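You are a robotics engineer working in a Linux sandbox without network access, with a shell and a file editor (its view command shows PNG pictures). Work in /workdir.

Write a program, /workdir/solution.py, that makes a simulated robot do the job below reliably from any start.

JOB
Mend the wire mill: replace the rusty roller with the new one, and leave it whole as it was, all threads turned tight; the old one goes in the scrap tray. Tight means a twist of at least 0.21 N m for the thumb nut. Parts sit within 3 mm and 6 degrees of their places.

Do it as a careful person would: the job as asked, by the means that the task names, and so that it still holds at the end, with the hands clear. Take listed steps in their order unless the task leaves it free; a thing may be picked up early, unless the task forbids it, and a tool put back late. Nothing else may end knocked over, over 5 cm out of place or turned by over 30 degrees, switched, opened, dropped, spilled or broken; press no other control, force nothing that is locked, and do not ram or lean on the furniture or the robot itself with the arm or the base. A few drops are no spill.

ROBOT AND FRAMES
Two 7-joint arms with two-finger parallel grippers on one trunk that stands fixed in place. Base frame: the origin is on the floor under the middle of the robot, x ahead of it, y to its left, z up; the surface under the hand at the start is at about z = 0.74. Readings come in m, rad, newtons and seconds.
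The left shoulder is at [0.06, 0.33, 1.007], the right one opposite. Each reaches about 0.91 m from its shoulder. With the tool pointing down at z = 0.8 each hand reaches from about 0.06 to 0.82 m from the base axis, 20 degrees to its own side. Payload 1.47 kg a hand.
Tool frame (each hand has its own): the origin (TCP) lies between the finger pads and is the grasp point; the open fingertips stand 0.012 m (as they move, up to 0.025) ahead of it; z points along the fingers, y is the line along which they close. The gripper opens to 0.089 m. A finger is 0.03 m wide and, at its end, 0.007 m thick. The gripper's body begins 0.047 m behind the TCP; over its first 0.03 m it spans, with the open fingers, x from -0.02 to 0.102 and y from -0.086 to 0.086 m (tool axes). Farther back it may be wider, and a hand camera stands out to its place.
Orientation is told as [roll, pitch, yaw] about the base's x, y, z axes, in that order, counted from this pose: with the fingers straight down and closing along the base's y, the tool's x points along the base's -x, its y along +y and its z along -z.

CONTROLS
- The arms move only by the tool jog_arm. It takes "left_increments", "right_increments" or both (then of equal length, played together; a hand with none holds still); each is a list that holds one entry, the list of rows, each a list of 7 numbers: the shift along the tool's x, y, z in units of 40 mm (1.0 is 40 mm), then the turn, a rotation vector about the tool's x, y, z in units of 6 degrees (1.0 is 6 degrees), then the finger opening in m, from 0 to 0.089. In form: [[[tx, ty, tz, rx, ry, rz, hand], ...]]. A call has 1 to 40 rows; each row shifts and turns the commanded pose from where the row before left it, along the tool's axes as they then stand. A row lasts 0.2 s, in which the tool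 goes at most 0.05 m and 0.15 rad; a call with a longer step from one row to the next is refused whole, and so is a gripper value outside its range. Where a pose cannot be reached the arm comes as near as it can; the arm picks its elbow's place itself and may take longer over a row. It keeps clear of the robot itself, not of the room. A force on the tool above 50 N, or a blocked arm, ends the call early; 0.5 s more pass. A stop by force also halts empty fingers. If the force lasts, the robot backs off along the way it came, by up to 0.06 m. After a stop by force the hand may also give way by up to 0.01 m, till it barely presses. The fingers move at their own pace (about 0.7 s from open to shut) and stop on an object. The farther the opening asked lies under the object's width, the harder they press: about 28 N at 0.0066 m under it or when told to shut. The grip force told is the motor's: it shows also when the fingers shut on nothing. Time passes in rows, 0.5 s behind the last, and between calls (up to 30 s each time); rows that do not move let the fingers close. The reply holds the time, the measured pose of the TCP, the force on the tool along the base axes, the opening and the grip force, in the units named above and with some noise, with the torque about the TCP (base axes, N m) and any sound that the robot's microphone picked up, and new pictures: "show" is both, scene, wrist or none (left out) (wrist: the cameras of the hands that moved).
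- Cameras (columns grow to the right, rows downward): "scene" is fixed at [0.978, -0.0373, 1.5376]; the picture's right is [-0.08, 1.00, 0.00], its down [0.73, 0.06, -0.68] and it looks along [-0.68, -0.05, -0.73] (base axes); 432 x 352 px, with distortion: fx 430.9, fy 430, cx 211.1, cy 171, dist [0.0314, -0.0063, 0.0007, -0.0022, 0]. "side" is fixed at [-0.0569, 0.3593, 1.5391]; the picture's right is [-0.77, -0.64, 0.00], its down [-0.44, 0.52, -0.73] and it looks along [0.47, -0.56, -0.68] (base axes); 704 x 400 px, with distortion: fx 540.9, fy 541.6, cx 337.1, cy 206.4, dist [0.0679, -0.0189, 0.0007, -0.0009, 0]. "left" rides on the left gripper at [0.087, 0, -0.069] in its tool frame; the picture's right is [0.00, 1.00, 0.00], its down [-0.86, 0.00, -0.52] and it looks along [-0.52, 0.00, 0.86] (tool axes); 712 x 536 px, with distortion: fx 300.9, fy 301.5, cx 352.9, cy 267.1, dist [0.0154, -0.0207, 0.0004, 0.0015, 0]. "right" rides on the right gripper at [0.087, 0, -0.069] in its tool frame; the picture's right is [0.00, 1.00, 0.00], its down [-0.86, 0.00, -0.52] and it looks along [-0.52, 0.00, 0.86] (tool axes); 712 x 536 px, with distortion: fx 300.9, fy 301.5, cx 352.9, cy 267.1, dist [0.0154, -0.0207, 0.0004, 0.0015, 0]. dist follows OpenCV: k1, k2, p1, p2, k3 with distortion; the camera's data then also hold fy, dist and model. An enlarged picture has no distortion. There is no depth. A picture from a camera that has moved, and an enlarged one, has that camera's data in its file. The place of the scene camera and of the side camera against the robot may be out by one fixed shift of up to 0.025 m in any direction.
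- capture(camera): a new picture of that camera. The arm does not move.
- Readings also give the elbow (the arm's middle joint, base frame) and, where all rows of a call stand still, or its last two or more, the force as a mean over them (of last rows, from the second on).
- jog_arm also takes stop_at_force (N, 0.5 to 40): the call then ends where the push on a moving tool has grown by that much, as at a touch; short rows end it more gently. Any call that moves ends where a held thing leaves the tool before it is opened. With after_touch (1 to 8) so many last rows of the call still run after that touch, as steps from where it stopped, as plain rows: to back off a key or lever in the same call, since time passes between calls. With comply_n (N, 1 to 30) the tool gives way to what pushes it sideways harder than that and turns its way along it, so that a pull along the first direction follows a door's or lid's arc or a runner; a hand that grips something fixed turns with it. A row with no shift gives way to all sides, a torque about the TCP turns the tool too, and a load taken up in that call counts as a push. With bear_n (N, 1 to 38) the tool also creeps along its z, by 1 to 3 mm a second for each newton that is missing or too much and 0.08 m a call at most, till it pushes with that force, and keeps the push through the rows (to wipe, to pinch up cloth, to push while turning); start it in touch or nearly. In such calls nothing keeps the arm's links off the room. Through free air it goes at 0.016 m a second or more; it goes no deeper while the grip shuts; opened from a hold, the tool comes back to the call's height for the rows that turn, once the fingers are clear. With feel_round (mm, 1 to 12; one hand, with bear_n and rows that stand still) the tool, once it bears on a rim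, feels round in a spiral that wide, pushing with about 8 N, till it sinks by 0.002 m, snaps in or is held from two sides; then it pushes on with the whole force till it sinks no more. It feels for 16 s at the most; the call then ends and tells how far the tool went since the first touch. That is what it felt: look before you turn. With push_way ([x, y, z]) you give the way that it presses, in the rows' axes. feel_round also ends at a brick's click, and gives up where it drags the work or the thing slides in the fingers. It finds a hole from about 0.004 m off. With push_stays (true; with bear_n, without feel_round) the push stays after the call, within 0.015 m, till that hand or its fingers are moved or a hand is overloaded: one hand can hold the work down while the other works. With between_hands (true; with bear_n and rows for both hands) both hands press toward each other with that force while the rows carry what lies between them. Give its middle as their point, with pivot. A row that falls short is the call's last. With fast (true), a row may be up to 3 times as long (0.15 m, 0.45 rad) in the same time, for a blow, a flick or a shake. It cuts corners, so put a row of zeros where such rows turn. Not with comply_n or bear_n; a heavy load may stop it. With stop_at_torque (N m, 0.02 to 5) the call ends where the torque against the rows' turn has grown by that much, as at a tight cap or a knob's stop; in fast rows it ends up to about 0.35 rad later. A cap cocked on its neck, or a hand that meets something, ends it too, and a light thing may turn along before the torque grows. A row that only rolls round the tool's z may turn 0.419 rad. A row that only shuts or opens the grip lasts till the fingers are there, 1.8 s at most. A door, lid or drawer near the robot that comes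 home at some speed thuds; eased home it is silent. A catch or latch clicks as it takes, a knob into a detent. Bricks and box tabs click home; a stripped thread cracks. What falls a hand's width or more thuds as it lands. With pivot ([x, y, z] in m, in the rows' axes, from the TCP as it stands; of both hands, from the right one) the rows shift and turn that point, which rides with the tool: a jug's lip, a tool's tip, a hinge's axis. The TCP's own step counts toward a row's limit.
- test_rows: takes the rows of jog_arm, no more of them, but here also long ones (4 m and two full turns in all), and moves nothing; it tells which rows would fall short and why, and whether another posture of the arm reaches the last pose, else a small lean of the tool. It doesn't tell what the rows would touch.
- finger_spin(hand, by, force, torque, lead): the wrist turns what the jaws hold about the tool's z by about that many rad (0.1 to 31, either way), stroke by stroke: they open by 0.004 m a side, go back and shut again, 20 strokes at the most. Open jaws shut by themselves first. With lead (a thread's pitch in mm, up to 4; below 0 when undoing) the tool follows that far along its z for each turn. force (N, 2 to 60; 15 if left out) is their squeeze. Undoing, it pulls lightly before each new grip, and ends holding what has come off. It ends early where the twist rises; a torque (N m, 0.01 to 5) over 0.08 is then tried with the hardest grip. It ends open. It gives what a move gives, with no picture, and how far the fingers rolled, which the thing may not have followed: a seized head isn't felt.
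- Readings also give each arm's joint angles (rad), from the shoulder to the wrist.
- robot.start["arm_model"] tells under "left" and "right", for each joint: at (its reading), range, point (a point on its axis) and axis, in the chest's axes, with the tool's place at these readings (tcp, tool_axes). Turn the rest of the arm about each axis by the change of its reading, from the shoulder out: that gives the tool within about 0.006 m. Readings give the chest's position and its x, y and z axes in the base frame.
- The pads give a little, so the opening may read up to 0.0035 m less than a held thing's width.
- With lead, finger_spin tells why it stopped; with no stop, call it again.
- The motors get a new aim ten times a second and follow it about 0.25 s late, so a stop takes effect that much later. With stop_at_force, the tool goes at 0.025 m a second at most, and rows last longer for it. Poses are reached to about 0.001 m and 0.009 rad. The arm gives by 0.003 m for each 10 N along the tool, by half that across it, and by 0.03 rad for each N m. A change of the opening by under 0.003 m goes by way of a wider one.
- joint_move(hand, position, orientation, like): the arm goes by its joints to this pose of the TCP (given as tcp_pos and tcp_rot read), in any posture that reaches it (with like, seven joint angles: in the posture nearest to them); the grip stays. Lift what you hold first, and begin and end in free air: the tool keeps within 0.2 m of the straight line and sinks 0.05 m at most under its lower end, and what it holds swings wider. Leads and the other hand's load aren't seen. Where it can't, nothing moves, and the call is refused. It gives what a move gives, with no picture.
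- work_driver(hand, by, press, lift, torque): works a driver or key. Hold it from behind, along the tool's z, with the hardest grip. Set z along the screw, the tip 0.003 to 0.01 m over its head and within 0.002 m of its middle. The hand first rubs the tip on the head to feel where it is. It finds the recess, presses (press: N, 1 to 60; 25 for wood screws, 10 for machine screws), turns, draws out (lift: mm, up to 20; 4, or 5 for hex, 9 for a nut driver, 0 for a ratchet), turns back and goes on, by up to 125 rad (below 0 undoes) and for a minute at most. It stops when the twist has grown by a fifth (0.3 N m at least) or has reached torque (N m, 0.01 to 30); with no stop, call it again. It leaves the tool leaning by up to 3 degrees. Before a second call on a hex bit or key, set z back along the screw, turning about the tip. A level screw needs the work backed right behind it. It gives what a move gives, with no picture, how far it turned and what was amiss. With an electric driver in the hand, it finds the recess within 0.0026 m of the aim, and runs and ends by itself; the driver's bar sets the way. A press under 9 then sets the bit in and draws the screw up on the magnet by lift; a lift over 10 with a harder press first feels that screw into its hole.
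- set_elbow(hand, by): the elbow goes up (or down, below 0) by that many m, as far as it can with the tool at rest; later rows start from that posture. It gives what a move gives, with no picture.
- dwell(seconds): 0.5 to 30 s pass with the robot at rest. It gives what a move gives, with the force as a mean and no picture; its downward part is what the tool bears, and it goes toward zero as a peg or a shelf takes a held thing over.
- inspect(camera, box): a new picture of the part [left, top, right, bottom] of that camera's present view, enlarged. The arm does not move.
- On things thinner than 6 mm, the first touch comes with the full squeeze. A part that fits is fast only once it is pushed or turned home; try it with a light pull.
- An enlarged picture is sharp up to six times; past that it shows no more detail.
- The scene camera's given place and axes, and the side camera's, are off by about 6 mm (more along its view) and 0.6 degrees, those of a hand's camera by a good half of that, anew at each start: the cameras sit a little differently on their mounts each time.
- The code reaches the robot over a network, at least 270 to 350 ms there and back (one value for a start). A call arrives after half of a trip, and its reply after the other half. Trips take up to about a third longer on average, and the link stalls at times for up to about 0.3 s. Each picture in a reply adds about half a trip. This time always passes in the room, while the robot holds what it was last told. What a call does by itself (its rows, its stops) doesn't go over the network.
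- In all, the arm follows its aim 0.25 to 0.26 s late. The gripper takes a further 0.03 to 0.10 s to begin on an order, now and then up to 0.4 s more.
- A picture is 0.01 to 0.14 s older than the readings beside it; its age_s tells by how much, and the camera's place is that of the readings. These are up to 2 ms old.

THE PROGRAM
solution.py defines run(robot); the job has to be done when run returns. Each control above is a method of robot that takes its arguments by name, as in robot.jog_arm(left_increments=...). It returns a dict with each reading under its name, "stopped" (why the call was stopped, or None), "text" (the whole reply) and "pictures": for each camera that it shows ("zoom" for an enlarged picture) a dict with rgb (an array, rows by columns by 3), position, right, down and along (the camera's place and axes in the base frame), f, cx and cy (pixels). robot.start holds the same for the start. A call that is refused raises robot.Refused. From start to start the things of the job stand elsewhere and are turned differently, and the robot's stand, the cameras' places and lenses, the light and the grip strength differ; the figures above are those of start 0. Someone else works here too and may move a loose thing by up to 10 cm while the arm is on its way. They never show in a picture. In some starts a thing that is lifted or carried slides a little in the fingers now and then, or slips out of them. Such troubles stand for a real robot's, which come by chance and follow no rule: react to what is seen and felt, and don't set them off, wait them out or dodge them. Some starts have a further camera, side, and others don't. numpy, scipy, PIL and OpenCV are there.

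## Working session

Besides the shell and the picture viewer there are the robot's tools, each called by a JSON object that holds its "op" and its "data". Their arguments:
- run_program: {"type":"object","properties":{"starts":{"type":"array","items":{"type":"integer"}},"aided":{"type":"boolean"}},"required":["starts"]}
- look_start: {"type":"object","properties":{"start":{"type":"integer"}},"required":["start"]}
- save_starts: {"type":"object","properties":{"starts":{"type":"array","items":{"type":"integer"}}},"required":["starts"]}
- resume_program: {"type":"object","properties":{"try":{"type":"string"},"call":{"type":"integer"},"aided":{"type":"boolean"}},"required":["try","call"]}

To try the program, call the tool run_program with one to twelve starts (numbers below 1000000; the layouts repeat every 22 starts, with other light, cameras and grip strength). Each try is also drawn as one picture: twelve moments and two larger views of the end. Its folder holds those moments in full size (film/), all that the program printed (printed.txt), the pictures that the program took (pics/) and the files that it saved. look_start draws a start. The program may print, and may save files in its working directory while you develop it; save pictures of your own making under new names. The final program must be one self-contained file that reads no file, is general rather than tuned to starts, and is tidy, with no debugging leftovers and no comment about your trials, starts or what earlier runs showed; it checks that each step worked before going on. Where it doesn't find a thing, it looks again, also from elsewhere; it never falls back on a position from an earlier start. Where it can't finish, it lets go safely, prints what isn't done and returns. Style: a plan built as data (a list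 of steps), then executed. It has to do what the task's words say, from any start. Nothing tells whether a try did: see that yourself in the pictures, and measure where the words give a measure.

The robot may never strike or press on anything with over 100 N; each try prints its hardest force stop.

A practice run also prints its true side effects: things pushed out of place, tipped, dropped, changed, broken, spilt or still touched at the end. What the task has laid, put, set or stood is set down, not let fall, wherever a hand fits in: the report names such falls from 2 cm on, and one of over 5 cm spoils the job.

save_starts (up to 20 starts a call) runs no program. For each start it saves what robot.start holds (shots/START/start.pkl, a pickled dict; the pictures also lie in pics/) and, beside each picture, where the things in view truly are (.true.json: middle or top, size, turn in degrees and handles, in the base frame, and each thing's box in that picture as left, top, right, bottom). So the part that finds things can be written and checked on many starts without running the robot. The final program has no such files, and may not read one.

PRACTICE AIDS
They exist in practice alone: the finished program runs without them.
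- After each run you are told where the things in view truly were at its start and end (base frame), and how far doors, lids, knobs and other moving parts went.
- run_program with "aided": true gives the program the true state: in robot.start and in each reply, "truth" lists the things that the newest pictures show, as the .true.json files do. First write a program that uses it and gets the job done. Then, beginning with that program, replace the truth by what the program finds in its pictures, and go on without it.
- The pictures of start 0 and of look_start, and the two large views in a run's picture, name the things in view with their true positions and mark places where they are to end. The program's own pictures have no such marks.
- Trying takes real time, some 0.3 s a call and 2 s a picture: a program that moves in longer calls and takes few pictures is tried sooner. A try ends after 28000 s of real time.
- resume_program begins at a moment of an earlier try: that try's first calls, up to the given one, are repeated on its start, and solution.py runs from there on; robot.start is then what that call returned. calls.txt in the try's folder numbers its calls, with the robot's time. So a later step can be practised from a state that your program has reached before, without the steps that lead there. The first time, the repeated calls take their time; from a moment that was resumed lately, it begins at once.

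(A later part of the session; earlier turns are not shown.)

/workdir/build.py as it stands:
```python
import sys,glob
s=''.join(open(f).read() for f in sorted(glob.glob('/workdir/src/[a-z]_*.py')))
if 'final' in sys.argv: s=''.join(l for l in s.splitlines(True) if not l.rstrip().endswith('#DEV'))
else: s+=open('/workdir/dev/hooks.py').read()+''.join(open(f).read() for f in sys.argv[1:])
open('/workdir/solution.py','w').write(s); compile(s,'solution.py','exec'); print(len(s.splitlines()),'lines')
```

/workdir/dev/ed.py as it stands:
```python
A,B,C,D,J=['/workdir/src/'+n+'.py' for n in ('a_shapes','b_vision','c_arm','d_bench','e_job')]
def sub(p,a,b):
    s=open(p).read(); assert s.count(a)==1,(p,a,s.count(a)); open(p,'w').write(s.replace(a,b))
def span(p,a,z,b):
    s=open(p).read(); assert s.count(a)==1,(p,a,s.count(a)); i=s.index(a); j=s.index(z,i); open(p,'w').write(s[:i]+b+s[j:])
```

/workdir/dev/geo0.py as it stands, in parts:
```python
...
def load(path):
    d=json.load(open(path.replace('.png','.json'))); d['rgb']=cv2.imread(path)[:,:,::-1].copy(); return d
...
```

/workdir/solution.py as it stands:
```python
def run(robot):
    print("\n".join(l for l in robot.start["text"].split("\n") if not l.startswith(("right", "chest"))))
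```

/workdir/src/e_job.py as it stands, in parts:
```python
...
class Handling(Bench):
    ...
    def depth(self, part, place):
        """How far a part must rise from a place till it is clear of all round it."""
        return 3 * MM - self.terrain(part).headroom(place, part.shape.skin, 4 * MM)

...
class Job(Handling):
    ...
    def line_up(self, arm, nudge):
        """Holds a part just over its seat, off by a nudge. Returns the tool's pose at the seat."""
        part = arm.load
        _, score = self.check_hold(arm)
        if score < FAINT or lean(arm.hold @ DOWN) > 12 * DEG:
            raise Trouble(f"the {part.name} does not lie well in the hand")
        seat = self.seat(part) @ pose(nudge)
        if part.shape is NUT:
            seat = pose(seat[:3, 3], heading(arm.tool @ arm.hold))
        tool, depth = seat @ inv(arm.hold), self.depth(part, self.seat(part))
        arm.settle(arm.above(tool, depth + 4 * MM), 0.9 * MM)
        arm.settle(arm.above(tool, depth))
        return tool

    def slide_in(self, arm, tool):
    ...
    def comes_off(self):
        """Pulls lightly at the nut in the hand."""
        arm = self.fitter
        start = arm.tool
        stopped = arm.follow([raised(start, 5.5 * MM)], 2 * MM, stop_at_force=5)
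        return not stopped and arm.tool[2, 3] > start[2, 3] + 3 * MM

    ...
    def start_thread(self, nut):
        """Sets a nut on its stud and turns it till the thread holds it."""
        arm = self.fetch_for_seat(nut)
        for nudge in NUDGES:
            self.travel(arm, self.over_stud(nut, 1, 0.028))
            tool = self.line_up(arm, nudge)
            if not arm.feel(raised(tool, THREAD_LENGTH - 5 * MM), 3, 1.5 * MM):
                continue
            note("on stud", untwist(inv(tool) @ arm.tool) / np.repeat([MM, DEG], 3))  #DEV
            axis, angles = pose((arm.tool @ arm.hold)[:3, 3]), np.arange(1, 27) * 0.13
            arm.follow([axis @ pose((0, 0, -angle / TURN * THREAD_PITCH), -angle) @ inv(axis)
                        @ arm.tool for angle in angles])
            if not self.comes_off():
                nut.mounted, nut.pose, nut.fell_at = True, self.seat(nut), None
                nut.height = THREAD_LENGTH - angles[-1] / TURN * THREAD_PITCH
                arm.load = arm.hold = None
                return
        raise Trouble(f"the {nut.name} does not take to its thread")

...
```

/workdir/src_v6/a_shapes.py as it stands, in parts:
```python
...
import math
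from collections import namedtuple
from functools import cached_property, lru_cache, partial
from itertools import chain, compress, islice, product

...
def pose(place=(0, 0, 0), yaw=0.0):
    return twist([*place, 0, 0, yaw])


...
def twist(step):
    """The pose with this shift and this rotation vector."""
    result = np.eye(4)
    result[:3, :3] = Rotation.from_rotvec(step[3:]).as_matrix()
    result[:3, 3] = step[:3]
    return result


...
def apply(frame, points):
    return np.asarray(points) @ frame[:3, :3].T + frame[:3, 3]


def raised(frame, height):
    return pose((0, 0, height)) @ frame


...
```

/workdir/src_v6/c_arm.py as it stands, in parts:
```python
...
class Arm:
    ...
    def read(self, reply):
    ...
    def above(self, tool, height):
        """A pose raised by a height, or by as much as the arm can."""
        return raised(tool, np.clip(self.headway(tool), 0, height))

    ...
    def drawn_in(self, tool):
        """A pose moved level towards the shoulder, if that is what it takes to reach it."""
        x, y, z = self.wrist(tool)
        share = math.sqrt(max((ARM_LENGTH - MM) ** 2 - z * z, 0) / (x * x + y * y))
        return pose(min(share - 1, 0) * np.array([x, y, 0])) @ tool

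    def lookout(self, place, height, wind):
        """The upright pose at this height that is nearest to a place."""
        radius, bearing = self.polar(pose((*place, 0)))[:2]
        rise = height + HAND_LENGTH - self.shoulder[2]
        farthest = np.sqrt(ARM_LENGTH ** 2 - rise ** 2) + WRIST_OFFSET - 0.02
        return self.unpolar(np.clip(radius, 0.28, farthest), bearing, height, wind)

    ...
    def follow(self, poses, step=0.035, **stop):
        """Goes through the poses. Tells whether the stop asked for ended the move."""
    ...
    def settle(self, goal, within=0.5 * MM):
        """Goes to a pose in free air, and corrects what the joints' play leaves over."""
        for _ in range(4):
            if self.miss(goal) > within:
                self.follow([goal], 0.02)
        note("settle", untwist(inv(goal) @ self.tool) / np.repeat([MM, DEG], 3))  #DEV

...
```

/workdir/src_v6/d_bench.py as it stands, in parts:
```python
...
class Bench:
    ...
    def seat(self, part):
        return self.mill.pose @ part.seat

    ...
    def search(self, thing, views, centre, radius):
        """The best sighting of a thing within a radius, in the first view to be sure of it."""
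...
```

View /workdir/v/a.png

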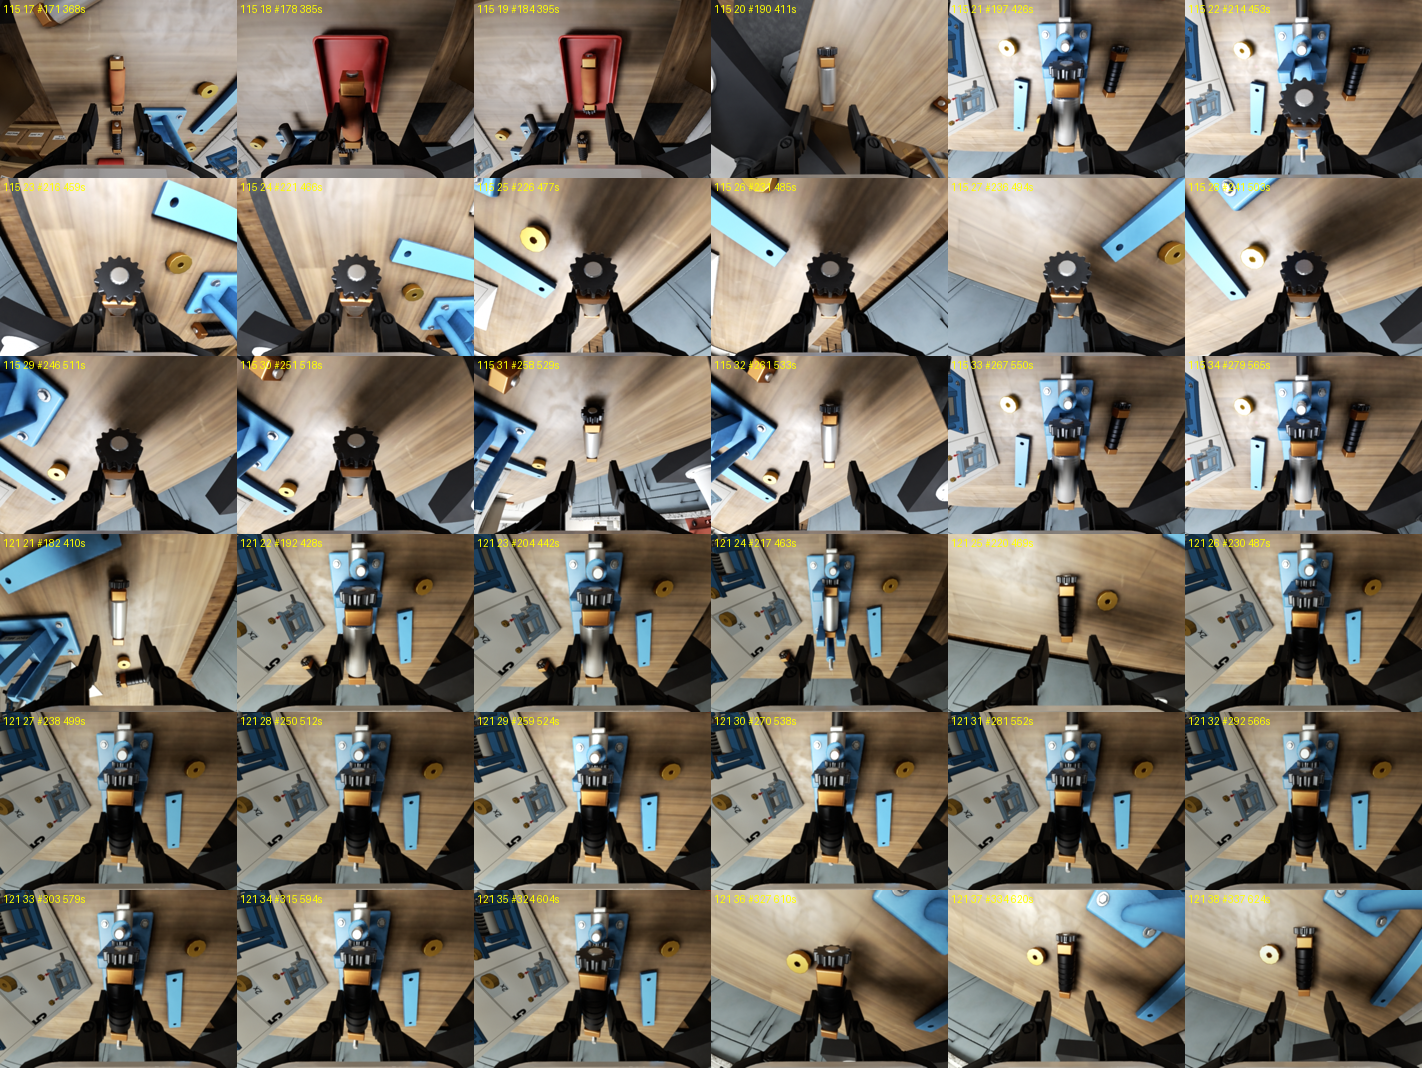

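```bash
cd /workdir && cat > /tmp/e.py <<'E'
exec(open('/workdir/dev/ed.py').read())
sub(A,'from collections import namedtuple\n','from collections import namedtuple\nfrom contextlib import suppress\n')
sub(C,'''    def lookout(self, place, height, wind):
''','''    def leant_in(self, tool):
        """A pose leant about the fingertips, if that is what it takes to have room above it."""
        tips, higher = apply(tool, (0, 0, FINGER_TIP)), raised(tool, 0.01)
        shift = (self.drawn_in(higher) - higher)[:3, 3]
        return twist([*tips, *np.cross((0, 0, 1), shift) / HAND_LENGTH]) @ pose(-tips) @ tool

    def lookout(self, place, height, wind):
''')
sub(J,'''        tool, depth = seat @ inv(arm.hold), self.depth(part, self.seat(part))
        arm.settle(arm.above(tool, depth + 4 * MM), 0.9 * MM)
        arm.settle(arm.above(tool, depth))
        return tool
''','''        depth = self.depth(part, self.seat(part))
        over = arm.leant_in(raised(seat @ inv(arm.hold), depth))
        arm.settle(raised(over, 4 * MM), 0.9 * MM)
        arm.settle(over)
        return raised(over, -depth)
''')
sub(J,'''        stopped = arm.follow([raised(start, 5.5 * MM)], 2 * MM, stop_at_force=5)
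''','''        stopped = arm.follow([arm.leant_in(raised(start, 5.5 * MM))], 2 * MM, stop_at_force=5)
''')
sub(J,'''            axis, angles = pose((arm.tool @ arm.hold)[:3, 3]), np.arange(1, 27) * 0.13
            arm.follow([axis @ pose((0, 0, -angle / TURN * THREAD_PITCH), -angle) @ inv(axis)
                        @ arm.tool for angle in angles])
            if not self.comes_off():
                nut.mounted, nut.pose, nut.fell_at = True, self.seat(nut), None
                nut.height = THREAD_LENGTH - angles[-1] / TURN * THREAD_PITCH
''','''            axis, before = pose((arm.tool @ arm.hold)[:3, 3]), arm.last_joint
            turns = [axis @ pose((0, 0, -angle / TURN * THREAD_PITCH), -angle) @ inv(axis)
                     for angle in np.arange(1, 27) * 0.13]
            with suppress(Trouble):     # the thread may have caught even if the turn is cut short
                arm.follow([arm.leant_in(turn @ arm.tool) for turn in turns], stop_at_force=25)
            if not self.comes_off():
                nut.mounted, nut.pose, nut.fell_at = True, self.seat(nut), None
                nut.height = THREAD_LENGTH - (arm.last_joint - before) / TURN * THREAD_PITCH
''')
E
python3 /tmp/e.py && python3 build.py && python3 - <<'E'
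import glob,re,collections
c=collections.defaultdict(list)
for f in sorted(glob.glob('/workdir/runs/02[3-8]*/log.txt')+glob.glob('/workdir/runs/030*/log.txt')):
    step=None;n=collections.Counter()
    for l in open(f):
        if '=====' in l: step=l.split('===== ')[1].strip()
        elif re.search(r'#\d+ (put in|on stud) \[',l): n[step]+=1
    for s,k in n.items(): c[s].append((k,f[14:25]))
for s,v in c.items(): print(s,sorted(collections.Counter(k for k,_ in v).items()),[x for x in v if x[0]>2])
E
```

```text
2245 lines
put in the new roller [(1, 33), (2, 4), (5, 1), (6, 2)] [(6, '027_start43'), (5, '027_start45'), (6, '028_start53')]
put back the grooved roller [(1, 35), (5, 1), (6, 1)] [(6, '027_start43'), (5, '027_start45')]
put back the bridge [(1, 31), (2, 2), (5, 1), (6, 1)] [(5, '027_start43'), (6, '030_start10')]
screw on the crank-side nut [(1, 30), (2, 3), (5, 1)] [(5, '028_start56')]
screw on the other nut [(1, 31), (2, 1), (3, 1), (5, 1)] [(3, '026_start31'), (5, '026_start37')]
```

{"op": "run_program", "data": {"starts": [115,121,116,117], "aided": true}}

```text
start 115: the program ran to its end; ended at 867 s after 441 calls; force stops 1, the hardest at 50 N; side effects: none; picture: runs/035_start115/film.png
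truly, at the start (base frame, m): new roller middle [0.307, 0.202, 0.755], turned 69.0 degrees; grooved roller middle [0.633, 0.103, 0.846], turned -45.0 degrees; mill bridge middle [0.629, 0.106, 0.869], turned -45.0 degrees; thumb nut middle [0.573, 0.162, 0.885], turned -45.0 degrees; thumb nut middle [0.685, 0.05, 0.885], turned -45.0 degrees; rusty roller middle [0.633, 0.103, 0.815], turned -45.0 degrees; scrap top [0.693, -0.148, 0.744], turned -45.0 degrees
truly, at the end (base frame, m): new roller middle [0.633, 0.102, 0.815], turned -45.0 degrees; grooved roller middle [0.633, 0.102, 0.845], turned -45.0 degrees; mill bridge middle [0.63, 0.106, 0.868], turned -46.0 degrees; thumb nut middle [0.573, 0.162, 0.885], turned 49.0 degrees; thumb nut middle [0.685, 0.05, 0.885], turned -48.0 degrees; rusty roller middle [0.697, -0.153, 0.759], turned -45.0 degrees; scrap top [0.693, -0.148, 0.744], turned -45.0 degrees
An attempt to lay the rusty roller in the scrap tray failed: the fingers missed the rusty roller.
The other nut bears 0.33 N m.
The crank-side nut bears 0.35 N m.
The mill is mended.
sim time 866.4 calls 441 cpu 21

start 121: the program ran to its end; ended at 947 s after 496 calls; force stops 0; side effects: none; picture: runs/035_start121/film.png
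truly, at the start (base frame, m): new roller middle [0.494, 0.245, 0.755], turned -139.0 degrees; grooved roller middle [0.668, 0.138, 0.846], turned -45.0 degrees; mill bridge middle [0.665, 0.142, 0.869], turned -45.0 degrees; thumb nut middle [0.609, 0.197, 0.885], turned -45.0 degrees; thumb nut middle [0.721, 0.086, 0.885], turned -45.0 degrees; rusty roller middle [0.668, 0.138, 0.815], turned -45.0 degrees; scrap top [0.728, -0.113, 0.744], turned -45.0 degrees
truly, at the end (base frame, m): new roller middle [0.669, 0.138, 0.815], turned -45.0 degrees; grooved roller middle [0.669, 0.138, 0.845], turned -45.0 degrees; mill bridge middle [0.665, 0.141, 0.868], turned -45.0 degrees; thumb nut middle [0.609, 0.197, 0.885], turned 23.0 degrees; thumb nut middle [0.721, 0.086, 0.885], turned 70.0 degrees; rusty roller middle [0.733, -0.116, 0.759], turned -45.0 degrees; scrap top [0.728, -0.113, 0.744], turned -45.0 degrees
An attempt to put in the new roller failed: the fingers missed the new roller.
The other nut bears 0.35 N m.
The crank-side nut bears 0.34 N m.
The mill is mended.
sim time 947.3 calls 496 cpu 25

start 116: the program ran to its end; ended at 968 s after 519 calls; force stops 0; side effects: none; picture: runs/035_start116/film.png
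truly, at the start (base frame, m): new roller middle [0.54, 0.078, 0.755], turned -89.0 degrees; grooved roller middle [0.668, 0.138, 0.846], turned -45.0 degrees; mill bridge middle [0.665, 0.141, 0.869], turned -45.0 degrees; thumb nut middle [0.609, 0.197, 0.885], turned -45.0 degrees; thumb nut middle [0.721, 0.086, 0.885], turned -45.0 degrees; rusty roller middle [0.668, 0.138, 0.815], turned -45.0 degrees; scrap top [0.728, -0.113, 0.744], turned -45.0 degrees
truly, at the end (base frame, m): new roller middle [0.668, 0.137, 0.815], turned -45.0 degrees; grooved roller middle [0.668, 0.138, 0.845], turned -45.0 degrees; mill bridge middle [0.665, 0.141, 0.868], turned -45.0 degrees; thumb nut middle [0.609, 0.197, 0.885], turned 30.0 degrees; thumb nut middle [0.721, 0.086, 0.885], turned 108.0 degrees; rusty roller middle [0.727, -0.11, 0.759], turned 135.0 degrees; scrap top [0.728, -0.113, 0.744], turned -45.0 degrees
The other nut bears 0.34 N m.
The crank-side nut bears 0.42 N m.
The mill is mended.
sim time 967.9 calls 519 cpu 20

start 117: the program ran to its end; ended at 826 s after 419 calls; force stops 1, the hardest at 50 N; side effects: none; picture: runs/035_start117/film.png
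truly, at the start (base frame, m): new roller middle [0.453, 0.266, 0.755], turned -20.0 degrees; grooved roller middle [0.668, 0.138, 0.846], turned -45.0 degrees; mill bridge middle [0.665, 0.142, 0.869], turned -45.0 degrees; thumb nut middle [0.609, 0.197, 0.885], turned -45.0 degrees; thumb nut middle [0.721, 0.086, 0.885], turned -45.0 degrees; rusty roller middle [0.668, 0.138, 0.815], turned -45.0 degrees; scrap top [0.561, 0.103, 0.744], turned 133.0 degrees; scrap tray middle [0.561, 0.103, 0.752], turned 133.0 degrees
truly, at the end (base frame, m): new roller middle [0.667, 0.139, 0.815], turned -45.0 degrees; grooved roller middle [0.668, 0.139, 0.845], turned -45.0 degrees; mill bridge middle [0.664, 0.142, 0.868], turned -45.0 degrees; thumb nut middle [0.609, 0.197, 0.885], turned 26.0 degrees; thumb nut middle [0.721, 0.086, 0.885], turned 55.0 degrees; rusty roller middle [0.566, 0.102, 0.759], turned -47.0 degrees; scrap top [0.561, 0.103, 0.744], turned 133.0 degrees
An attempt to screw on the crank-side nut failed: the left arm was stopped: stopped in row 1 (left hand): the force on the tool passed its limit at 50 N (the readings are from after the stop); the commanded pose is now the measured one.
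The other nut bears 0.43 N m.
The crank-side nut bears 0.34 N m.
The mill is mended.
sim time 825.6 calls 419 cpu 17
```

```bash
cd /workdir && cat > dev/cl.sh <<'E'
#!/bin/bash
grep -v "  sight\|view " | sed "s/np.float64//g;s/  */ /g;s/ q \[[^]]*\]//;s/{'stop_at_force': \([0-9]*\)}/f\1/;s/{'stop_at_torque': \([0-9.]*\)}/t\1/;s/ (left hand)//;s/ (right hand)//;s/\([ ([-]\)0\./\1./g;s/stops so far.*//;s/the force on the tool //" | cut -c1-${W:-165}
E
chmod +x dev/cl.sh; for r in 115 117; do n=$(grep -n "passed its limit" runs/035_start$r/log.txt | head -1 | cut -d: -f1); echo "== $r"; sed -n "$((n-24)),$((n+7))p" runs/035_start$r/log.txt | dev/cl.sh; done
```

```text
== 115
 680.0 #339 jog l 1 [.5754, .1607, .9159] [ . .7 -88.2] F [-.4, .4, -1.1] Tz .01 w .0312 28.1 
 680.0 #339 settle [ .164 .202 -.131 .045 .275 -.041]
 681.9 #340 jog l 7 f3 [.5756, .1609, .9125] [ . .6 -88.2] F [.7, .1, .5] Tz .0 w .0312 28.2 stopped in row 5: changed by as much as was asked; the commanded pose no
 681.9 #340 on stud [ .42 .415 -8.729 .045 .217 -.041]
 688.0 #341 jog l 26 f25 [.5736, .1622, .9116] [ .1 .4 78.3] F [-2.9, 3.1, -.9] Tz -.01 w .0294 25.2 
 689.4 #342 jog l 3 f5 [.5736, .1595, .9181] [-.3 .7 78.2] F [-.2, 1.4, -.2] Tz .02 w .0294 24.7 
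 689.4 #342 travel left lack .0000 rows 28 top .932 [ 78. 81. 81. 109.] [ .541 -.318 .932 5.061]
 695.9 #343 jog l 28 [.5746, .1601, .9313] [ . .1 -88.8] F [.4, -.1, -.3] Tz -.02 w .0294 24.9 
 695.9 #344 truth thumb nut (.575, .16, .913) 160.0 6
 695.9 #344 truth thumb nut (.685, .05, .885) -44.0 0
 695.9 #344 hold other nut .82 [ -1.054 -1.122 15.168 10.288 -3.125 179.515]
 697.7 #345 jog l 1 [.5724, .1647, .9178] [ 1.8 -6.5 -88.6] F [-.2, .0, -.7] Tz .04 w .0294 24.3 
 698.7 #346 jog l 1 [.576, .1627, .9204] [ 1.8 -6.5 -88.6] F [.0, -.1, -1.4] Tz .04 w .0294 25.1 
 699.8 #347 jog l 1 [.5746, .1637, .9177] [ 2.3 -6.5 -88.7] F [1.2, -.4, -2.0] Tz -.03 w .0294 25.0 
 699.8 #347 settle [ .315 -.115 .744 -.256 .072 .223]
 700.8 #348 jog l 1 [.5746, .1636, .9149] [ 2.3 -7. -88.2] F [-.6, -.2, -.4] Tz .0 w .0294 25.5 
 701.9 #349 jog l 1 [.5745, .1634, .9146] [ 1.8 -6.5 -88.6] F [.3, -.1, -.5] Tz -.02 w .0294 24.7 
 701.9 #349 settle [-.083 -.193 -.12 .253 .075 .165]
 703.7 #350 jog l 7 f3 [.575, .1633, .9116] [ 1.8 -6.5 -88.6] F [-.2, -.1, .3] Tz -.02 w .0294 24.8 stopped in row 5: changed by as much as was asked; the commanded 
 703.7 #350 on stud [-1.223 .617 -9.025 .253 .075 .165]
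 705.3 #351 jog l 26 f25 [.5737, .1642, .9107] [ .9 -6.2 -101.2] F [1.4, .5, -.3] Tz .05 w .0294 24.8 
 706.6 #352 jog l 3 f5 [.5737, .1642, .9107] [ 1. -6.2 -101.1] F [.2, -.4, .3] Tz -.04 w .0294 24.6 
 708.6 #353 jog l 4 [.5736, .164, .9105] [ -4.8 -4.3 -41.5] F [1.0, .6, -.1] Tz .02 w .0408 .0 
 709.8 #354 jog l 1 [.5741, .1609, .9118] [ -.4 . -41.6] F [-.8, -.4, -.7] Tz -.01 w .0408 .0 
 709.8 #354 settle [.208 .113 .157 .401 . .115]
 711.0 #355 jog l 1 [.5744, .1611, .9121] [ . .3 -41.6] F [-.8, .5, 1.0] Tz .0 w .0316 28.5 
 714.5 #356 jog l 13 t0.15 [.5745, .1622, .9113] [ .1 -.1 15.2] F [4.6, 1.5, .5] Tz .01 w .0316 27.8 
 714.5 #356 stroke other nut turned 5.14 height 6.93 False
== 117
 494.5 #251 hold crank-side nut .98 [ .638 .584 16.234 -.035 .09 90.07 ]
 496.2 #252 jog l 1 [.7199, .0849, .921] [ .3 -.2 -90.3] F [-.7, .6, .0] Tz .02 w .0311 28.6 
 497.2 #253 jog l 1 [.7187, .0858, .9196] [ .3 -.2 -90.3] F [-.8, -.1, -1.0] Tz .02 w .0311 28.1 
 497.2 #253 settle [ .17 -.62 .13 -.003 .016 -.029]
 498.3 #254 jog l 1 [.7205, .0854, .9153] [ .3 -.2 -90.3] F [-.3, -.5, -1.0] Tz .02 w .0311 27.9 
 499.5 #255 jog l 1 [.719, .0856, .9161] [ .4 -.2 -90.3] F [-.4, -.5, .2] Tz .01 w .0311 27.8 
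 499.5 #255 settle [-.03 -.315 -.367 -.061 .016 -.029]
 501.3 #256 jog l 7 f3 [.7195, .0856, .9118] [ .3 -.2 -90.3] F [-.4, .0, .1] Tz -.02 w .0298 25.6 stopped in row 5: changed by as much as was asked; the commanded po
 501.3 #256 on stud [-.053 .23 -8.064 .054 -.041 -.03 ]
 507.6 #257 jog l 26 f25 [.721, .087, .9129] [-.2 -.2 75.9] F [-.3, .0, -.9] Tz .02 w .0298 25.3 
 509.1 #258 jog l 3 f5 [.7215, .0866, .9178] [-.7 -.3 76. ] F [.4, -.8, -.6] Tz -.02 w .0298 25.5 
 509.1 #258 travel left lack .0000 rows 30 top .932 [ 89. 104. 84. 148.] [ .7 -.354 .932 5.061]
 516.1 #259 jog l 30 [.7156, .0877, .9324] [ .1 -.2 -90.5] F [1.0, -.3, -.7] Tz .0 w .0298 25.5 
 516.1 #260 truth thumb nut (.434, .195, .748) 47.0 0
 516.1 #260 truth thumb nut (.716, .085, .914) 159.0 4
 516.1 #260 hold crank-side nut 1.00 [-2.029 .596 14.684 -2.984 -3.673 89.994]
 517.9 #261 jog l 1 [.7196, .0873, .9183] [ 1.4 3.8 -90.1] F [.2, .0, -.4] Tz -.03 w .0298 25.5 
 517.9 #261 settle [-.022 .73 .012 .252 .004 -.406]
 519.3 #262 jog l 1 [.7199, .0864, .9106] [ 2.1 3.6 -90.7] F [-.7, .1, -3.0] Tz .01 w .0298 25.7 
 519.3 #262 TROUBLE screw on the crank-side nut the left arm was stopped: stopped in row 1: passed its limit at 50 N (the readings are from after the stop); the comm
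 519.3 #262 ===== screw on the crank-side nut
 519.3 #262 spot crank-side nut (.1300 -.1100 .0110 y179 p-0 r-0) (.6785 -.0265 .7658 y-136 p4 r0)
 519.3 #262 travel left lack .0000 rows 9 top .927 [21. 30. 26. 66.] [ .714 -.523 .806 4.436]
 522.8 #263 jog l 11 [.6801, -.0309, .8108] [ 1.2 4.5 -135.7] F [-.2, -.1, .8] Tz .03 w .0298 25.3 
 522.8 #264 truth thumb nut (.679, -.03, .788) 111.0 1
```

```bash
cd /workdir && for r in 115 121 116 117; do echo "== $r"; grep "===== put\|===== screw\| hold \|put in \[\|on stud\| mill \[" runs/035_start$r/log.txt | awk '/===== put in/{on=1} on|| / mill /' | dev/cl.sh | sed 's/^ *[0-9.]* //;s/ roller//;s/crank-side //' ; done | cut -c1-175
```

```text
== 115
#10 mill [ .63 .105 .74 -. -. -.786] [(.54), (.58), (.61), (.6), (.59), (.59)] [-1.763 -4.418 -1.719 -.013 .466 .055] [-1.202 -2.192 -9.486 .058 .416 -.012]
#186 ===== put in the new
#199 hold new .83 [ -1.492 -.973 16.754 -.662 .734 179.894]
#207 put in [ -.839 -1.707 -45.839 .048 -.193 -.129]
#209 hold new .80 [ -1.767 -1.022 16.885 -.64 .297 179.887]
#217 put in [-1.881 -1.157 .484 .098 .108 -.139]
#221 ===== put back the grooved
#232 hold grooved .85 [ -1.242 -.843 17.99 1.335 -.723 -179.805]
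#238 put in [-1.146 -.992 .79 -.06 -.45 .162]
#242 ===== put back the bridge
#252 hold bridge .96 [ -1.711 -.957 16.583 -.909 .722 179.75 ]
#254 hold bridge .94 [ -1.836 -1.146 16.468 -.73 .459 179.773]
#262 put in [ .205 -.853 -19.319 .108 .051 -.08 ]
#263 hold bridge .93 [ -1.942 -1.191 16.801 -1.301 .016 179.901]
#271 put in [-1.218 -.71 -.19 .22 -.141 -.121]
#275 ===== screw on the nut
#284 hold nut .94 [ .232 -.919 16.674 -.277 -.111 120.215]
#290 on stud [-.241 .385 -8.229 -.091 .272 -.038]
#324 ===== screw on the other nut
#335 hold other nut 1.00 [ .061 -1.03 16.268 -.648 -.072 179.755]
#340 on stud [ .42 .415 -8.729 .045 .217 -.041]
#344 hold other nut .82 [ -1.054 -1.122 15.168 10.288 -3.125 179.515]
#350 on stud [-1.223 .617 -9.025 .253 .075 .165]
== 121
#10 mill [ .666 .141 .74 -. -. -.785] [(.55), (.58), (.59), (.58), (.54), (.65)] [-3.717 1.034 2.317 .039 .211 .09 ] [-3.685 2.211 3.511 -.099 .022 .038]
#166 ===== put in the new
#177 ===== put in the new
#193 hold new .83 [-1.792 -.403 16.214 .109 .294 -.015]
#209 hold new .83 [ -.948 -.375 16.514 -.555 .897 179.941]
#216 put in [ -.042 -.412 -46.885 -.056 .564 .025]
#218 hold new .80 [ -1.096 -.409 16.506 -.279 1.002 179.908]
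#224 put in [ .534 -.446 -46.492 -.008 .225 .053]
#226 hold new .79 [ -1.206 -.419 16.441 .828 1.045 179.894]
#234 put in [ -.989 -.347 -46.869 .137 .241 -.013]
#236 hold new .82 [ -.558 -.457 16.109 .748 .279 179.99 ]
#244 put in [ -.248 1.195 -47.001 .397 .19 .136]
#246 hold new .81 [ -.623 -.459 16.136 .924 .461 179.98 ]
#252 put in [-.6 .594 -.671 -.408 -.214 .015]
#256 ===== put back the grooved
#265 hold grooved .85 [ -1.746 -.272 16.72 -.14 .572 179.952]
#273 put in [-1.064 -.065 .119 -.078 -.318 -.015]
#277 ===== put back the bridge
#285 hold bridge 1.00 [ -2.221 -.282 17.583 .095 6.111 179.607]
#287 hold bridge 1.02 [ -2.302 -.36 17.78 .044 6.605 179.661]
#295 put in [ 1.8 -1.831 -20.719 -.086 .014 -.302]
#296 hold bridge 1.05 [ -2.334 -.326 17.886 -.007 7.006 179.755]
#302 put in [ -.613 -1.22 -20.26 .234 -.121 -.069]
#303 hold bridge .98 [ -2.362 -.338 18.977 -.028 -6.752 -179.855]
#311 put in [ -.373 -1.287 -20.464 .054 .033 .219]
#312 hold bridge .99 [ -2.369 -.327 19.09 .131 -7.02 -179.827]
#322 put in [ -.205 -1.007 -20.574 -.345 -.097 -.159]
#323 hold bridge .97 [ -2.402 -.328 19.218 -.099 -7.378 -179.787]
#331 put in [ .507 -1.367 -20.333 .057 -.208 .227]
#332 hold bridge .98 [ -2.425 -.332 19.173 -.015 -7.304 -179.812]
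#339 put in [-.078 -.019 -.919 .161 -.158 .083]
#343 ===== screw on the nut
#351 hold nut .85 [ -.751 -.825 15.359 3.296 1.446 -150.087]
#359 on stud [ .816 .862 -9.662 .167 -.298 .016]
#363 hold nut .87 [ -1.003 -.601 15.057 3.75 1.269 -150.1 ]
#369 on stud [-.266 -1.475 -8.367 .248 -.021 -.134]
#407 ===== screw on the other nut
#415 hold other nut .93 [ -1.197 -.259 16.524 -.32 -.13 179.857]
#422 on stud [-.159 -.903 -8.374 .656 .082 -.019]
== 116
#10 mill [ .666 .14 .74 -. -. -.785] [(.62), (.68), (.68), (.69), (.66), (.56)] [-1.44 -.315 -4.039 -.093 .135 -.223] [-5.276 4.099 -3.622 -.323 .017 .246]
#173 ===== put in the new
#184 hold new .85 [ -1.918 -1.066 18.245 -.848 .33 179.94 ]
#193 put in [-1.46 -1.114 .848 -.037 -.369 -.153]
#197 ===== put back the grooved
#207 hold grooved .90 [ -1.252 -.961 17.255 .905 -.49 -179.811]
#219 put in [ .711 -.763 -15.128 .321 .223 -.2 ]
#221 hold grooved .87 [ -1.538 -.992 17.527 .333 .2 -179.793]
#230 put in [ .289 -.757 -14.466 .529 .303 -.062]
#232 hold grooved .87 [ -1.49 -1.072 17.322 -.841 .887 -179.768]
#237 put in [ .201 -1.083 -15.097 .163 .136 -.042]
#239 hold grooved .86 [ -2.102 -1.009 17.663 -1.053 1.356 -179.669]
#245 put in [ .74 .131 -14.959 .29 -.014 -.008]
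#247 hold grooved .89 [ -1.298 -1.043 17.127 -1.736 .63 -179.747]
#258 put in [ -.313 -.043 -14.591 .171 .191 .03 ]
#260 hold grooved .87 [ -1.541 -1.11 17.254 -1.969 .199 -179.871]
#269 put in [ -.777 -1.096 -12.87 .124 .051 -.094]
#271 hold grooved .86 [ -1.589 -.998 17.01 -3.941 -.242 -179.755]
#279 put in [-.9 -1.849 .966 .419 -.181 .109]
#283 ===== put back the bridge
#291 hold bridge 1.08 [ -1.399 -1.038 15.409 -.135 1.353 179.763]
#293 hold bridge 1.11 [ -3.958 -1.371 15.932 .192 -.956 -179.979]
#301 put in [ -.264 -1.099 -19.965 -.036 -.292 .211]
#302 hold bridge 1.08 [ -3.873 -1.316 16.262 .476 -.808 -179.911]
#308 put in [ -.352 -.413 -19.33 .173 -.188 .105]
#309 hold bridge 1.09 [ -3.768 -1.308 16.245 .612 -.867 -179.929]
#317 put in [ .738 -.44 -20.635 .021 -.218 .086]
#318 hold bridge 1.08 [ -4.009 -1.33 16.425 .85 -.86 -179.915]
#328 put in [ .201 -.265 -20.149 -.205 -.14 .098]
#329 hold bridge 1.08 [ -3.931 -1.337 16.603 .976 -.913 -179.92 ]
#336 put in [ -.186 .006 -18.174 .106 -.105 .091]
#338 hold bridge 1.07 [ -4.001 -1.334 16.647 1.09 -.97 -179.89 ]
#347 put in [ .097 -1.042 -17.411 .3 -.638 .013]
#349 hold bridge 1.07 [ -3.758 -1.051 16.836 .816 -7.813 -179.686]
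#356 put in [-.939 -2.076 -.314 .234 -.112 .148]
#360 ===== screw on the nut
#368 hold nut .95 [ -.817 -1.019 15.947 -.279 .092 119.893]
#375 on stud [ .045 .429 -9.252 -.066 -.133 .026]
#421 ===== screw on the other nut
#430 hold other nut 1.02 [ -.94 -1.112 15.965 .205 -.371 -149.59 ]
#435 on stud [ .121 .365 -9.238 .062 .068 -.051]
#439 hold other nut 1.05 [ -2.983 -1.064 15.565 -1.61 .108 -149.572]
#447 on stud [ .851 -1.718 -8.016 .331 -.15 -.293]
== 117
#10 mill [ .664 .142 .74 -. -. -.785] [(.6), (.7), (.66), (.7), (.68), (.67)] [ 2.659 -2.295 -4.522 -.492 .401 -.117] [-.89 -1.883 -4.905 .067 .123 -.38 ]
#165 ===== put in the new
#178 hold new .86 [ .141 .476 17.391 -2.954 -1.81 179.916]
#187 put in [-.416 .562 .862 .185 -.502 -.26 ]
#191 ===== put back the grooved
#201 hold grooved .88 [ .72 .611 18.524 -1.674 .129 179.906]
#210 put in [ .447 .126 .717 -.083 .022 -.02 ]
#214 ===== put back the bridge
#225 hold bridge 1.04 [ 1.504 .533 16.795 -.523 .189 179.977]
#227 hold bridge 1.08 [ 1.286 .524 17.03 -.662 1.224 179.957]
#235 put in [ .524 .258 .026 .138 -.135 -.029]
#239 ===== screw on the nut
#251 hold nut .98 [ .638 .584 16.234 -.035 .09 90.07 ]
#256 on stud [-.053 .23 -8.064 .054 -.041 -.03 ]
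#260 hold nut 1.00 [-2.029 .596 14.684 -2.984 -3.673 89.994]
#262 ===== screw on the nut
#264 hold nut 1.07 [-1.546 .75 14.927 -3.182 -4.078 89.995]
#281 hold nut .98 [ -.41 .668 16.914 -1.167 -2.036 150.283]
#288 on stud [-.174 1.137 -7.682 -.143 -.239 -.109]
#327 ===== screw on the other nut
#338 hold other nut 1.04 [ .458 .69 16.727 .359 -.342 -119.755]
#344 on stud [-.505 .783 -7.48 .018 .002 .155]
```

```bash
cd /workdir && cat > dev/bias.py <<'E'
import glob,re,pickle,numpy as np
np.set_printoptions(precision=1,suppress=True,linewidth=200,sign=' ',floatmode='fixed')
def ring(r,n): a=np.arange(n)*2*np.pi/n; return np.c_[r*np.cos(a),r*np.sin(a)]
NUD=np.r_[np.zeros((2,2)),ring(1.2,6),ring(2.4,8)]
vec=lambda s:np.array(s[s.index('[')+1:s.index(']')].split(),float)
A=[];S=[]
for f in sorted(glob.glob('/workdir/runs/02[5-8]*/log.txt')+glob.glob('/workdir/runs/03[05]*/log.txt')):
    try: V=pickle.load(open(f.replace('log.txt','views.pkl'),'rb'))
    except Exception: continue
    first={};seated=[];k=0;hold=None;fit=V[0]['side']
    for l in open(f):
        if '=====' in l: k=0
        m=re.search(r'#\d+ view \w+ (\d+)',l)
        if m: v=V[int(m[1])]
        m=re.search(r'#\d+ hold (.*) (\d\.\d+) \[',l)
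        if m:
            hold=vec(l)
            if m[1] not in first and m[1]!='new roller': first[m[1]]=hold[:3]-v['hold'][:3,3]*1e3 if v['things'][m[1]][2] is None and v['side']==fit else None
        if re.search(r'#\d+ put in \[',l):
            d=vec(l)
            if d[2]>-2.5: s=1 if abs(hold[5])>90 else -1; seated.append((*(d[:2]+NUD[k]*(s,-s)),d[2],k+1))
            k+=1
    B=np.array([b for b in first.values() if b is not None])
    if len(B)<2 or not seated: continue
    b=np.median(B,axis=0); s=np.array(seated)
    print(f[14:26].strip('/'),'bias',b,'n',len(B),'mad',np.median(abs(B-b),axis=0),'seated',np.median(s[:,:3],axis=0),'tries',s[:,3].astype(int))
    A+=[np.r_[b,x] for x in s]; S+=[(n,x-b) for n,x in first.items() if x is not None]
A=np.array(A); np.set_printoptions(precision=2)
print('rms seated',np.sqrt((A[:,3:6]**2).mean(0)),'after',np.sqrt(((A[:,3:6]-A[:,:3])**2).mean(0)),'corr',[round(np.corrcoef(A[:,i],A[:,3+i])[0,1],2) for i in range(3)])
for n in dict(S): x=np.array([d for m,d in S if m==n]); print(n,np.median(x,axis=0),np.percentile(abs(x),85,axis=0))
E
python3 dev/bias.py
```

```text
026_start30 bias [-1.1 -0.2  0.5] n 4 mad [ 0.3  0.1  0.1] seated [-0.1  0.4  0.1] tries [ 1  1  1]
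026_start31 bias [-0.4 -1.1 -0.0] n 3 mad [ 0.7  0.1  0.0] seated [ 0.4 -0.9 -0.3] tries [ 1  1  1]
026_start32 bias [ 0.3  0.0  0.2] n 5 mad [ 0.5  0.2  0.1] seated [ 0.4 -0.6 -0.1] tries [ 1  1  1]
026_start33 bias [-0.6  0.4 -0.3] n 5 mad [ 0.2  0.0  0.1] seated [ 0.8  0.6 -0.1] tries [ 1  1  1]
026_start34 bias [-0.6 -0.4 -0.4] n 4 mad [ 0.3  0.1  0.3] seated [-0.3 -0.3  0.1] tries [ 1  1  1]
026_start35 bias [-0.8  0.5 -0.2] n 4 mad [ 0.0  0.0  0.0] seated [ 0.2  0.2 -0.1] tries [ 1  1  1]
026_start36 bias [-1.3 -0.7  0.2] n 4 mad [ 0.9  0.0  0.5] seated [-0.7 -0.6  0.0] tries [ 1  1  2]
026_start37 bias [-1.2 -0.4 -0.3] n 3 mad [ 0.6  0.0  0.0] seated [-0.5 -0.3 -0.3] tries [ 1  1  1]
027_start38 bias [ 0.2 -0.2 -0.4] n 3 mad [ 0.6  0.1  0.1] seated [-0.3 -0.1 -0.4] tries [ 1  1  1]
027_start39 bias [-0.7  0.4  0.5] n 4 mad [ 0.4  0.1  0.5] seated [ 0.4  0.5  0.0] tries [ 2  1  1]
027_start40 bias [ 0.1 -0.8 -0.1] n 5 mad [ 0.2  0.2  0.0] seated [ 0.4 -1.3 -0.0] tries [ 1  1  1]
027_start41 bias [-0.1 -0.2  0.0] n 5 mad [ 0.1  0.1  0.2] seated [ 0.2 -0.1 -0.0] tries [ 1  1]
027_start42 bias [-0.1 -0.1 -0.5] n 3 mad [ 0.1  0.1  0.3] seated [ 0.5 -0.4  0.5] tries [ 1  1  1]
027_start43 bias [-0.8 -0.3 -0.5] n 4 mad [ 1.2  0.0  0.8] seated [-1.9 -0.0  0.4] tries [ 6  6  5]
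027_start44 bias [-0.5  0.5 -0.1] n 3 mad [ 0.1  0.0  0.1] seated [ 0.4  0.1 -0.0] tries [ 1  1  1]
027_start45 bias [-2.1 -1.0  0.1] n 3 mad [ 0.8  0.1  0.4] seated [-1.3 -0.6 -0.2] tries [ 5  5  2]
027_start47 bias [-1.4 -0.6 -0.2] n 4 mad [ 0.4  0.0  0.4] seated [-0.5  0.1  0.1] tries [ 1  1  1]
027_start48 bias [ 0.3  0.5 -0.3] n 4 mad [ 0.4  0.1  0.5] seated [ 0.7 -0.3 -0.0] tries [ 1  1  1]
027_start49 bias [ 0.5  0.5  0.0] n 5 mad [ 0.1  0.1  0.4] seated [ 1.9  0.2  0.4] tries [ 1  1]
028_start50 bias [ 1.0  0.2 -0.5] n 4 mad [ 0.8  0.1  0.5] seated [ 1.2 -0.2  0.0] tries [ 1  1  1]
028_start51 bias [-0.2 -0.5  0.1] n 3 mad [ 0.9  0.1  0.7] seated [ 0.3 -0.8 -0.2] tries [ 1  1  1]
028_start52 bias [ 0.2 -0.1 -0.2] n 4 mad [ 0.1  0.2  0.6] seated [ 0.8 -1.1 -0.0] tries [ 1  1  1]
028_start53 bias [-0.6 -0.1  1.0] n 4 mad [ 0.3  0.1  0.0] seated [-0.9 -0.1  0.4] tries [ 6  1  1]
028_start54 bias [ 0.3  0.3 -0.1] n 4 mad [ 0.2  0.3  0.4] seated [ 0.2  0.5  0.0] tries [ 1  1  1]
028_start55 bias [-0.5  0.6 -0.1] n 4 mad [ 0.3  0.1  0.2] seated [ 0.4  1.0 -0.1] tries [ 1  1  1]
028_start56 bias [ 0.8  0.2 -0.1] n 5 mad [ 0.8  0.2  0.3] seated [ 0.4 -0.7  0.3] tries [ 1  1  1]
028_start57 bias [-0.3  0.1  0.3] n 3 mad [ 0.2  0.0  0.1] seated [-0.2  0.1  0.2] tries [ 1  1  1]
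028_start59 bias [-0.2  0.0 -0.3] n 3 mad [ 0.0  0.0  0.2] seated [ 0.4  1.2 -0.0] tries [ 1]
028_start60 bias [-0.2 -0.3 -0.4] n 3 mad [ 0.1  0.0  0.2] seated [ 0.2  0.0 -0.3] tries [ 2  1  1]
028_start61 bias [-0.3  0.3  0.4] n 4 mad [ 0.3  0.1  0.4] seated [ 0.3  0.2 -0.1] tries [ 1  1  1]
030_start103 bias [ 0.3 -0.5  0.3] n 5 mad [ 0.3  0.2  0.8] seated [ 0.4 -0.6  0.3] tries [ 1  1  1]
030_start106 bias [-1.4 -0.0 -0.2] n 5 mad [ 0.7  0.1  0.3] seated [-0.9  0.3 -0.5] tries [ 2  1  6]
030_start108 bias [-0.5 -0.3  0.2] n 5 mad [ 0.5  0.0  0.4] seated [ 0.3 -0.7  0.3] tries [ 1  1  1]
030_start110 bias [-0.1 -0.3  0.0] n 5 mad [ 0.7  0.0  0.2] seated [ 0.0 -0.3 -0.1] tries [ 1  1  1]
035_start115 bias [-1.6 -1.0 -0.4] n 5 mad [ 0.9  0.1  0.9] seated [-1.2 -1.0  0.5] tries [ 2  1  2]
035_start116 bias [-2.3 -1.1  0.0] n 5 mad [ 0.9  0.1  0.1] seated [-1.5 -1.0  0.8] tries [ 1  7  7]
035_start117 bias [ 0.2  0.6  0.4] n 5 mad [ 0.4  0.1  0.8] seated [ 0.4  0.3  0.7] tries [ 1  1  1]
035_start121 bias [-1.8 -0.4 -0.1] n 5 mad [ 1.1  0.1  0.2] seated [-1.2 -0.1 -0.7] tries [ 5  1  6]
rms seated [ 0.85  0.63  0.45] after [ 0.77  0.49  0.50] corr [np.float64(0.7), np.float64(0.6), np.float64(0.21)]
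other nut [ 0.01  0.02 -0.36] [ 1.19  0.47  1.24]
bridge [ 0.35 -0.01  0.00] [ 0.96  0.15  0.22]
grooved roller [-0.38  0.00  0.92] [ 0.79  0.12  1.24]
rusty roller [-0.24  0.01  0.16] [ 0.80  0.16  0.77]
crank-side nut [ 0.16 -0.00 -0.22] [ 1.17  0.44  0.97]
```

```bash
cd /workdir && ls && wc -l src/*.py && diff -r src src_v6 | head -150
```

```text
build.py
dev
e1.py
exp
lib0.py
mont.py
pics
runs
shots
solution.py
src
src_v1
src_v2
src_v3
src_v4
src_v5
src_v6
start0
v
   473 src/a_shapes.py
   286 src/b_vision.py
   230 src/c_arm.py
   419 src/d_bench.py
   777 src/e_job.py
  2185 total
diff -r src/a_shapes.py src_v6/a_shapes.py
9d8
< from contextlib import suppress
diff -r src/c_arm.py src_v6/c_arm.py
124,129d123
<     def leant_in(self, tool):
<         """A pose leant about the fingertips, if that is what it takes to have room above it."""
<         tips, higher = apply(tool, (0, 0, FINGER_TIP)), raised(tool, 0.01)
<         shift = (self.drawn_in(higher) - higher)[:3, 3]
<         return twist([*tips, *np.cross((0, 0, 1), shift) / HAND_LENGTH]) @ pose(-tips) @ tool
< 
diff -r src/e_job.py src_v6/e_job.py
550,554c550,553
<         depth = self.depth(part, self.seat(part))
<         over = arm.leant_in(raised(seat @ inv(arm.hold), depth))
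<         arm.settle(raised(over, 4 * MM), 0.9 * MM)
<         arm.settle(over)
<         return raised(over, -depth)
---
>         tool, depth = seat @ inv(arm.hold), self.depth(part, self.seat(part))
>         arm.settle(arm.above(tool, depth + 4 * MM), 0.9 * MM)
>         arm.settle(arm.above(tool, depth))
>         return tool
636c635
<         stopped = arm.follow([arm.leant_in(raised(start, 5.5 * MM))], 2 * MM, stop_at_force=5)
---
>         stopped = arm.follow([raised(start, 5.5 * MM)], 2 * MM, stop_at_force=5)
665,669c664,666
<             axis, before = pose((arm.tool @ arm.hold)[:3, 3]), arm.last_joint
<             turns = [axis @ pose((0, 0, -angle / TURN * THREAD_PITCH), -angle) @ inv(axis)
<                      for angle in np.arange(1, 27) * 0.13]
<             with suppress(Trouble):     # the thread may have caught even if the turn is cut short
<                 arm.follow([arm.leant_in(turn @ arm.tool) for turn in turns], stop_at_force=25)
---
>             axis, angles = pose((arm.tool @ arm.hold)[:3, 3]), np.arange(1, 27) * 0.13
>             arm.follow([axis @ pose((0, 0, -angle / TURN * THREAD_PITCH), -angle) @ inv(axis)
>                         @ arm.tool for angle in angles])
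672c669
<                 nut.height = THREAD_LENGTH - (arm.last_joint - before) / TURN * THREAD_PITCH
---
>                 nut.height = THREAD_LENGTH - angles[-1] / TURN * THREAD_PITCH
```

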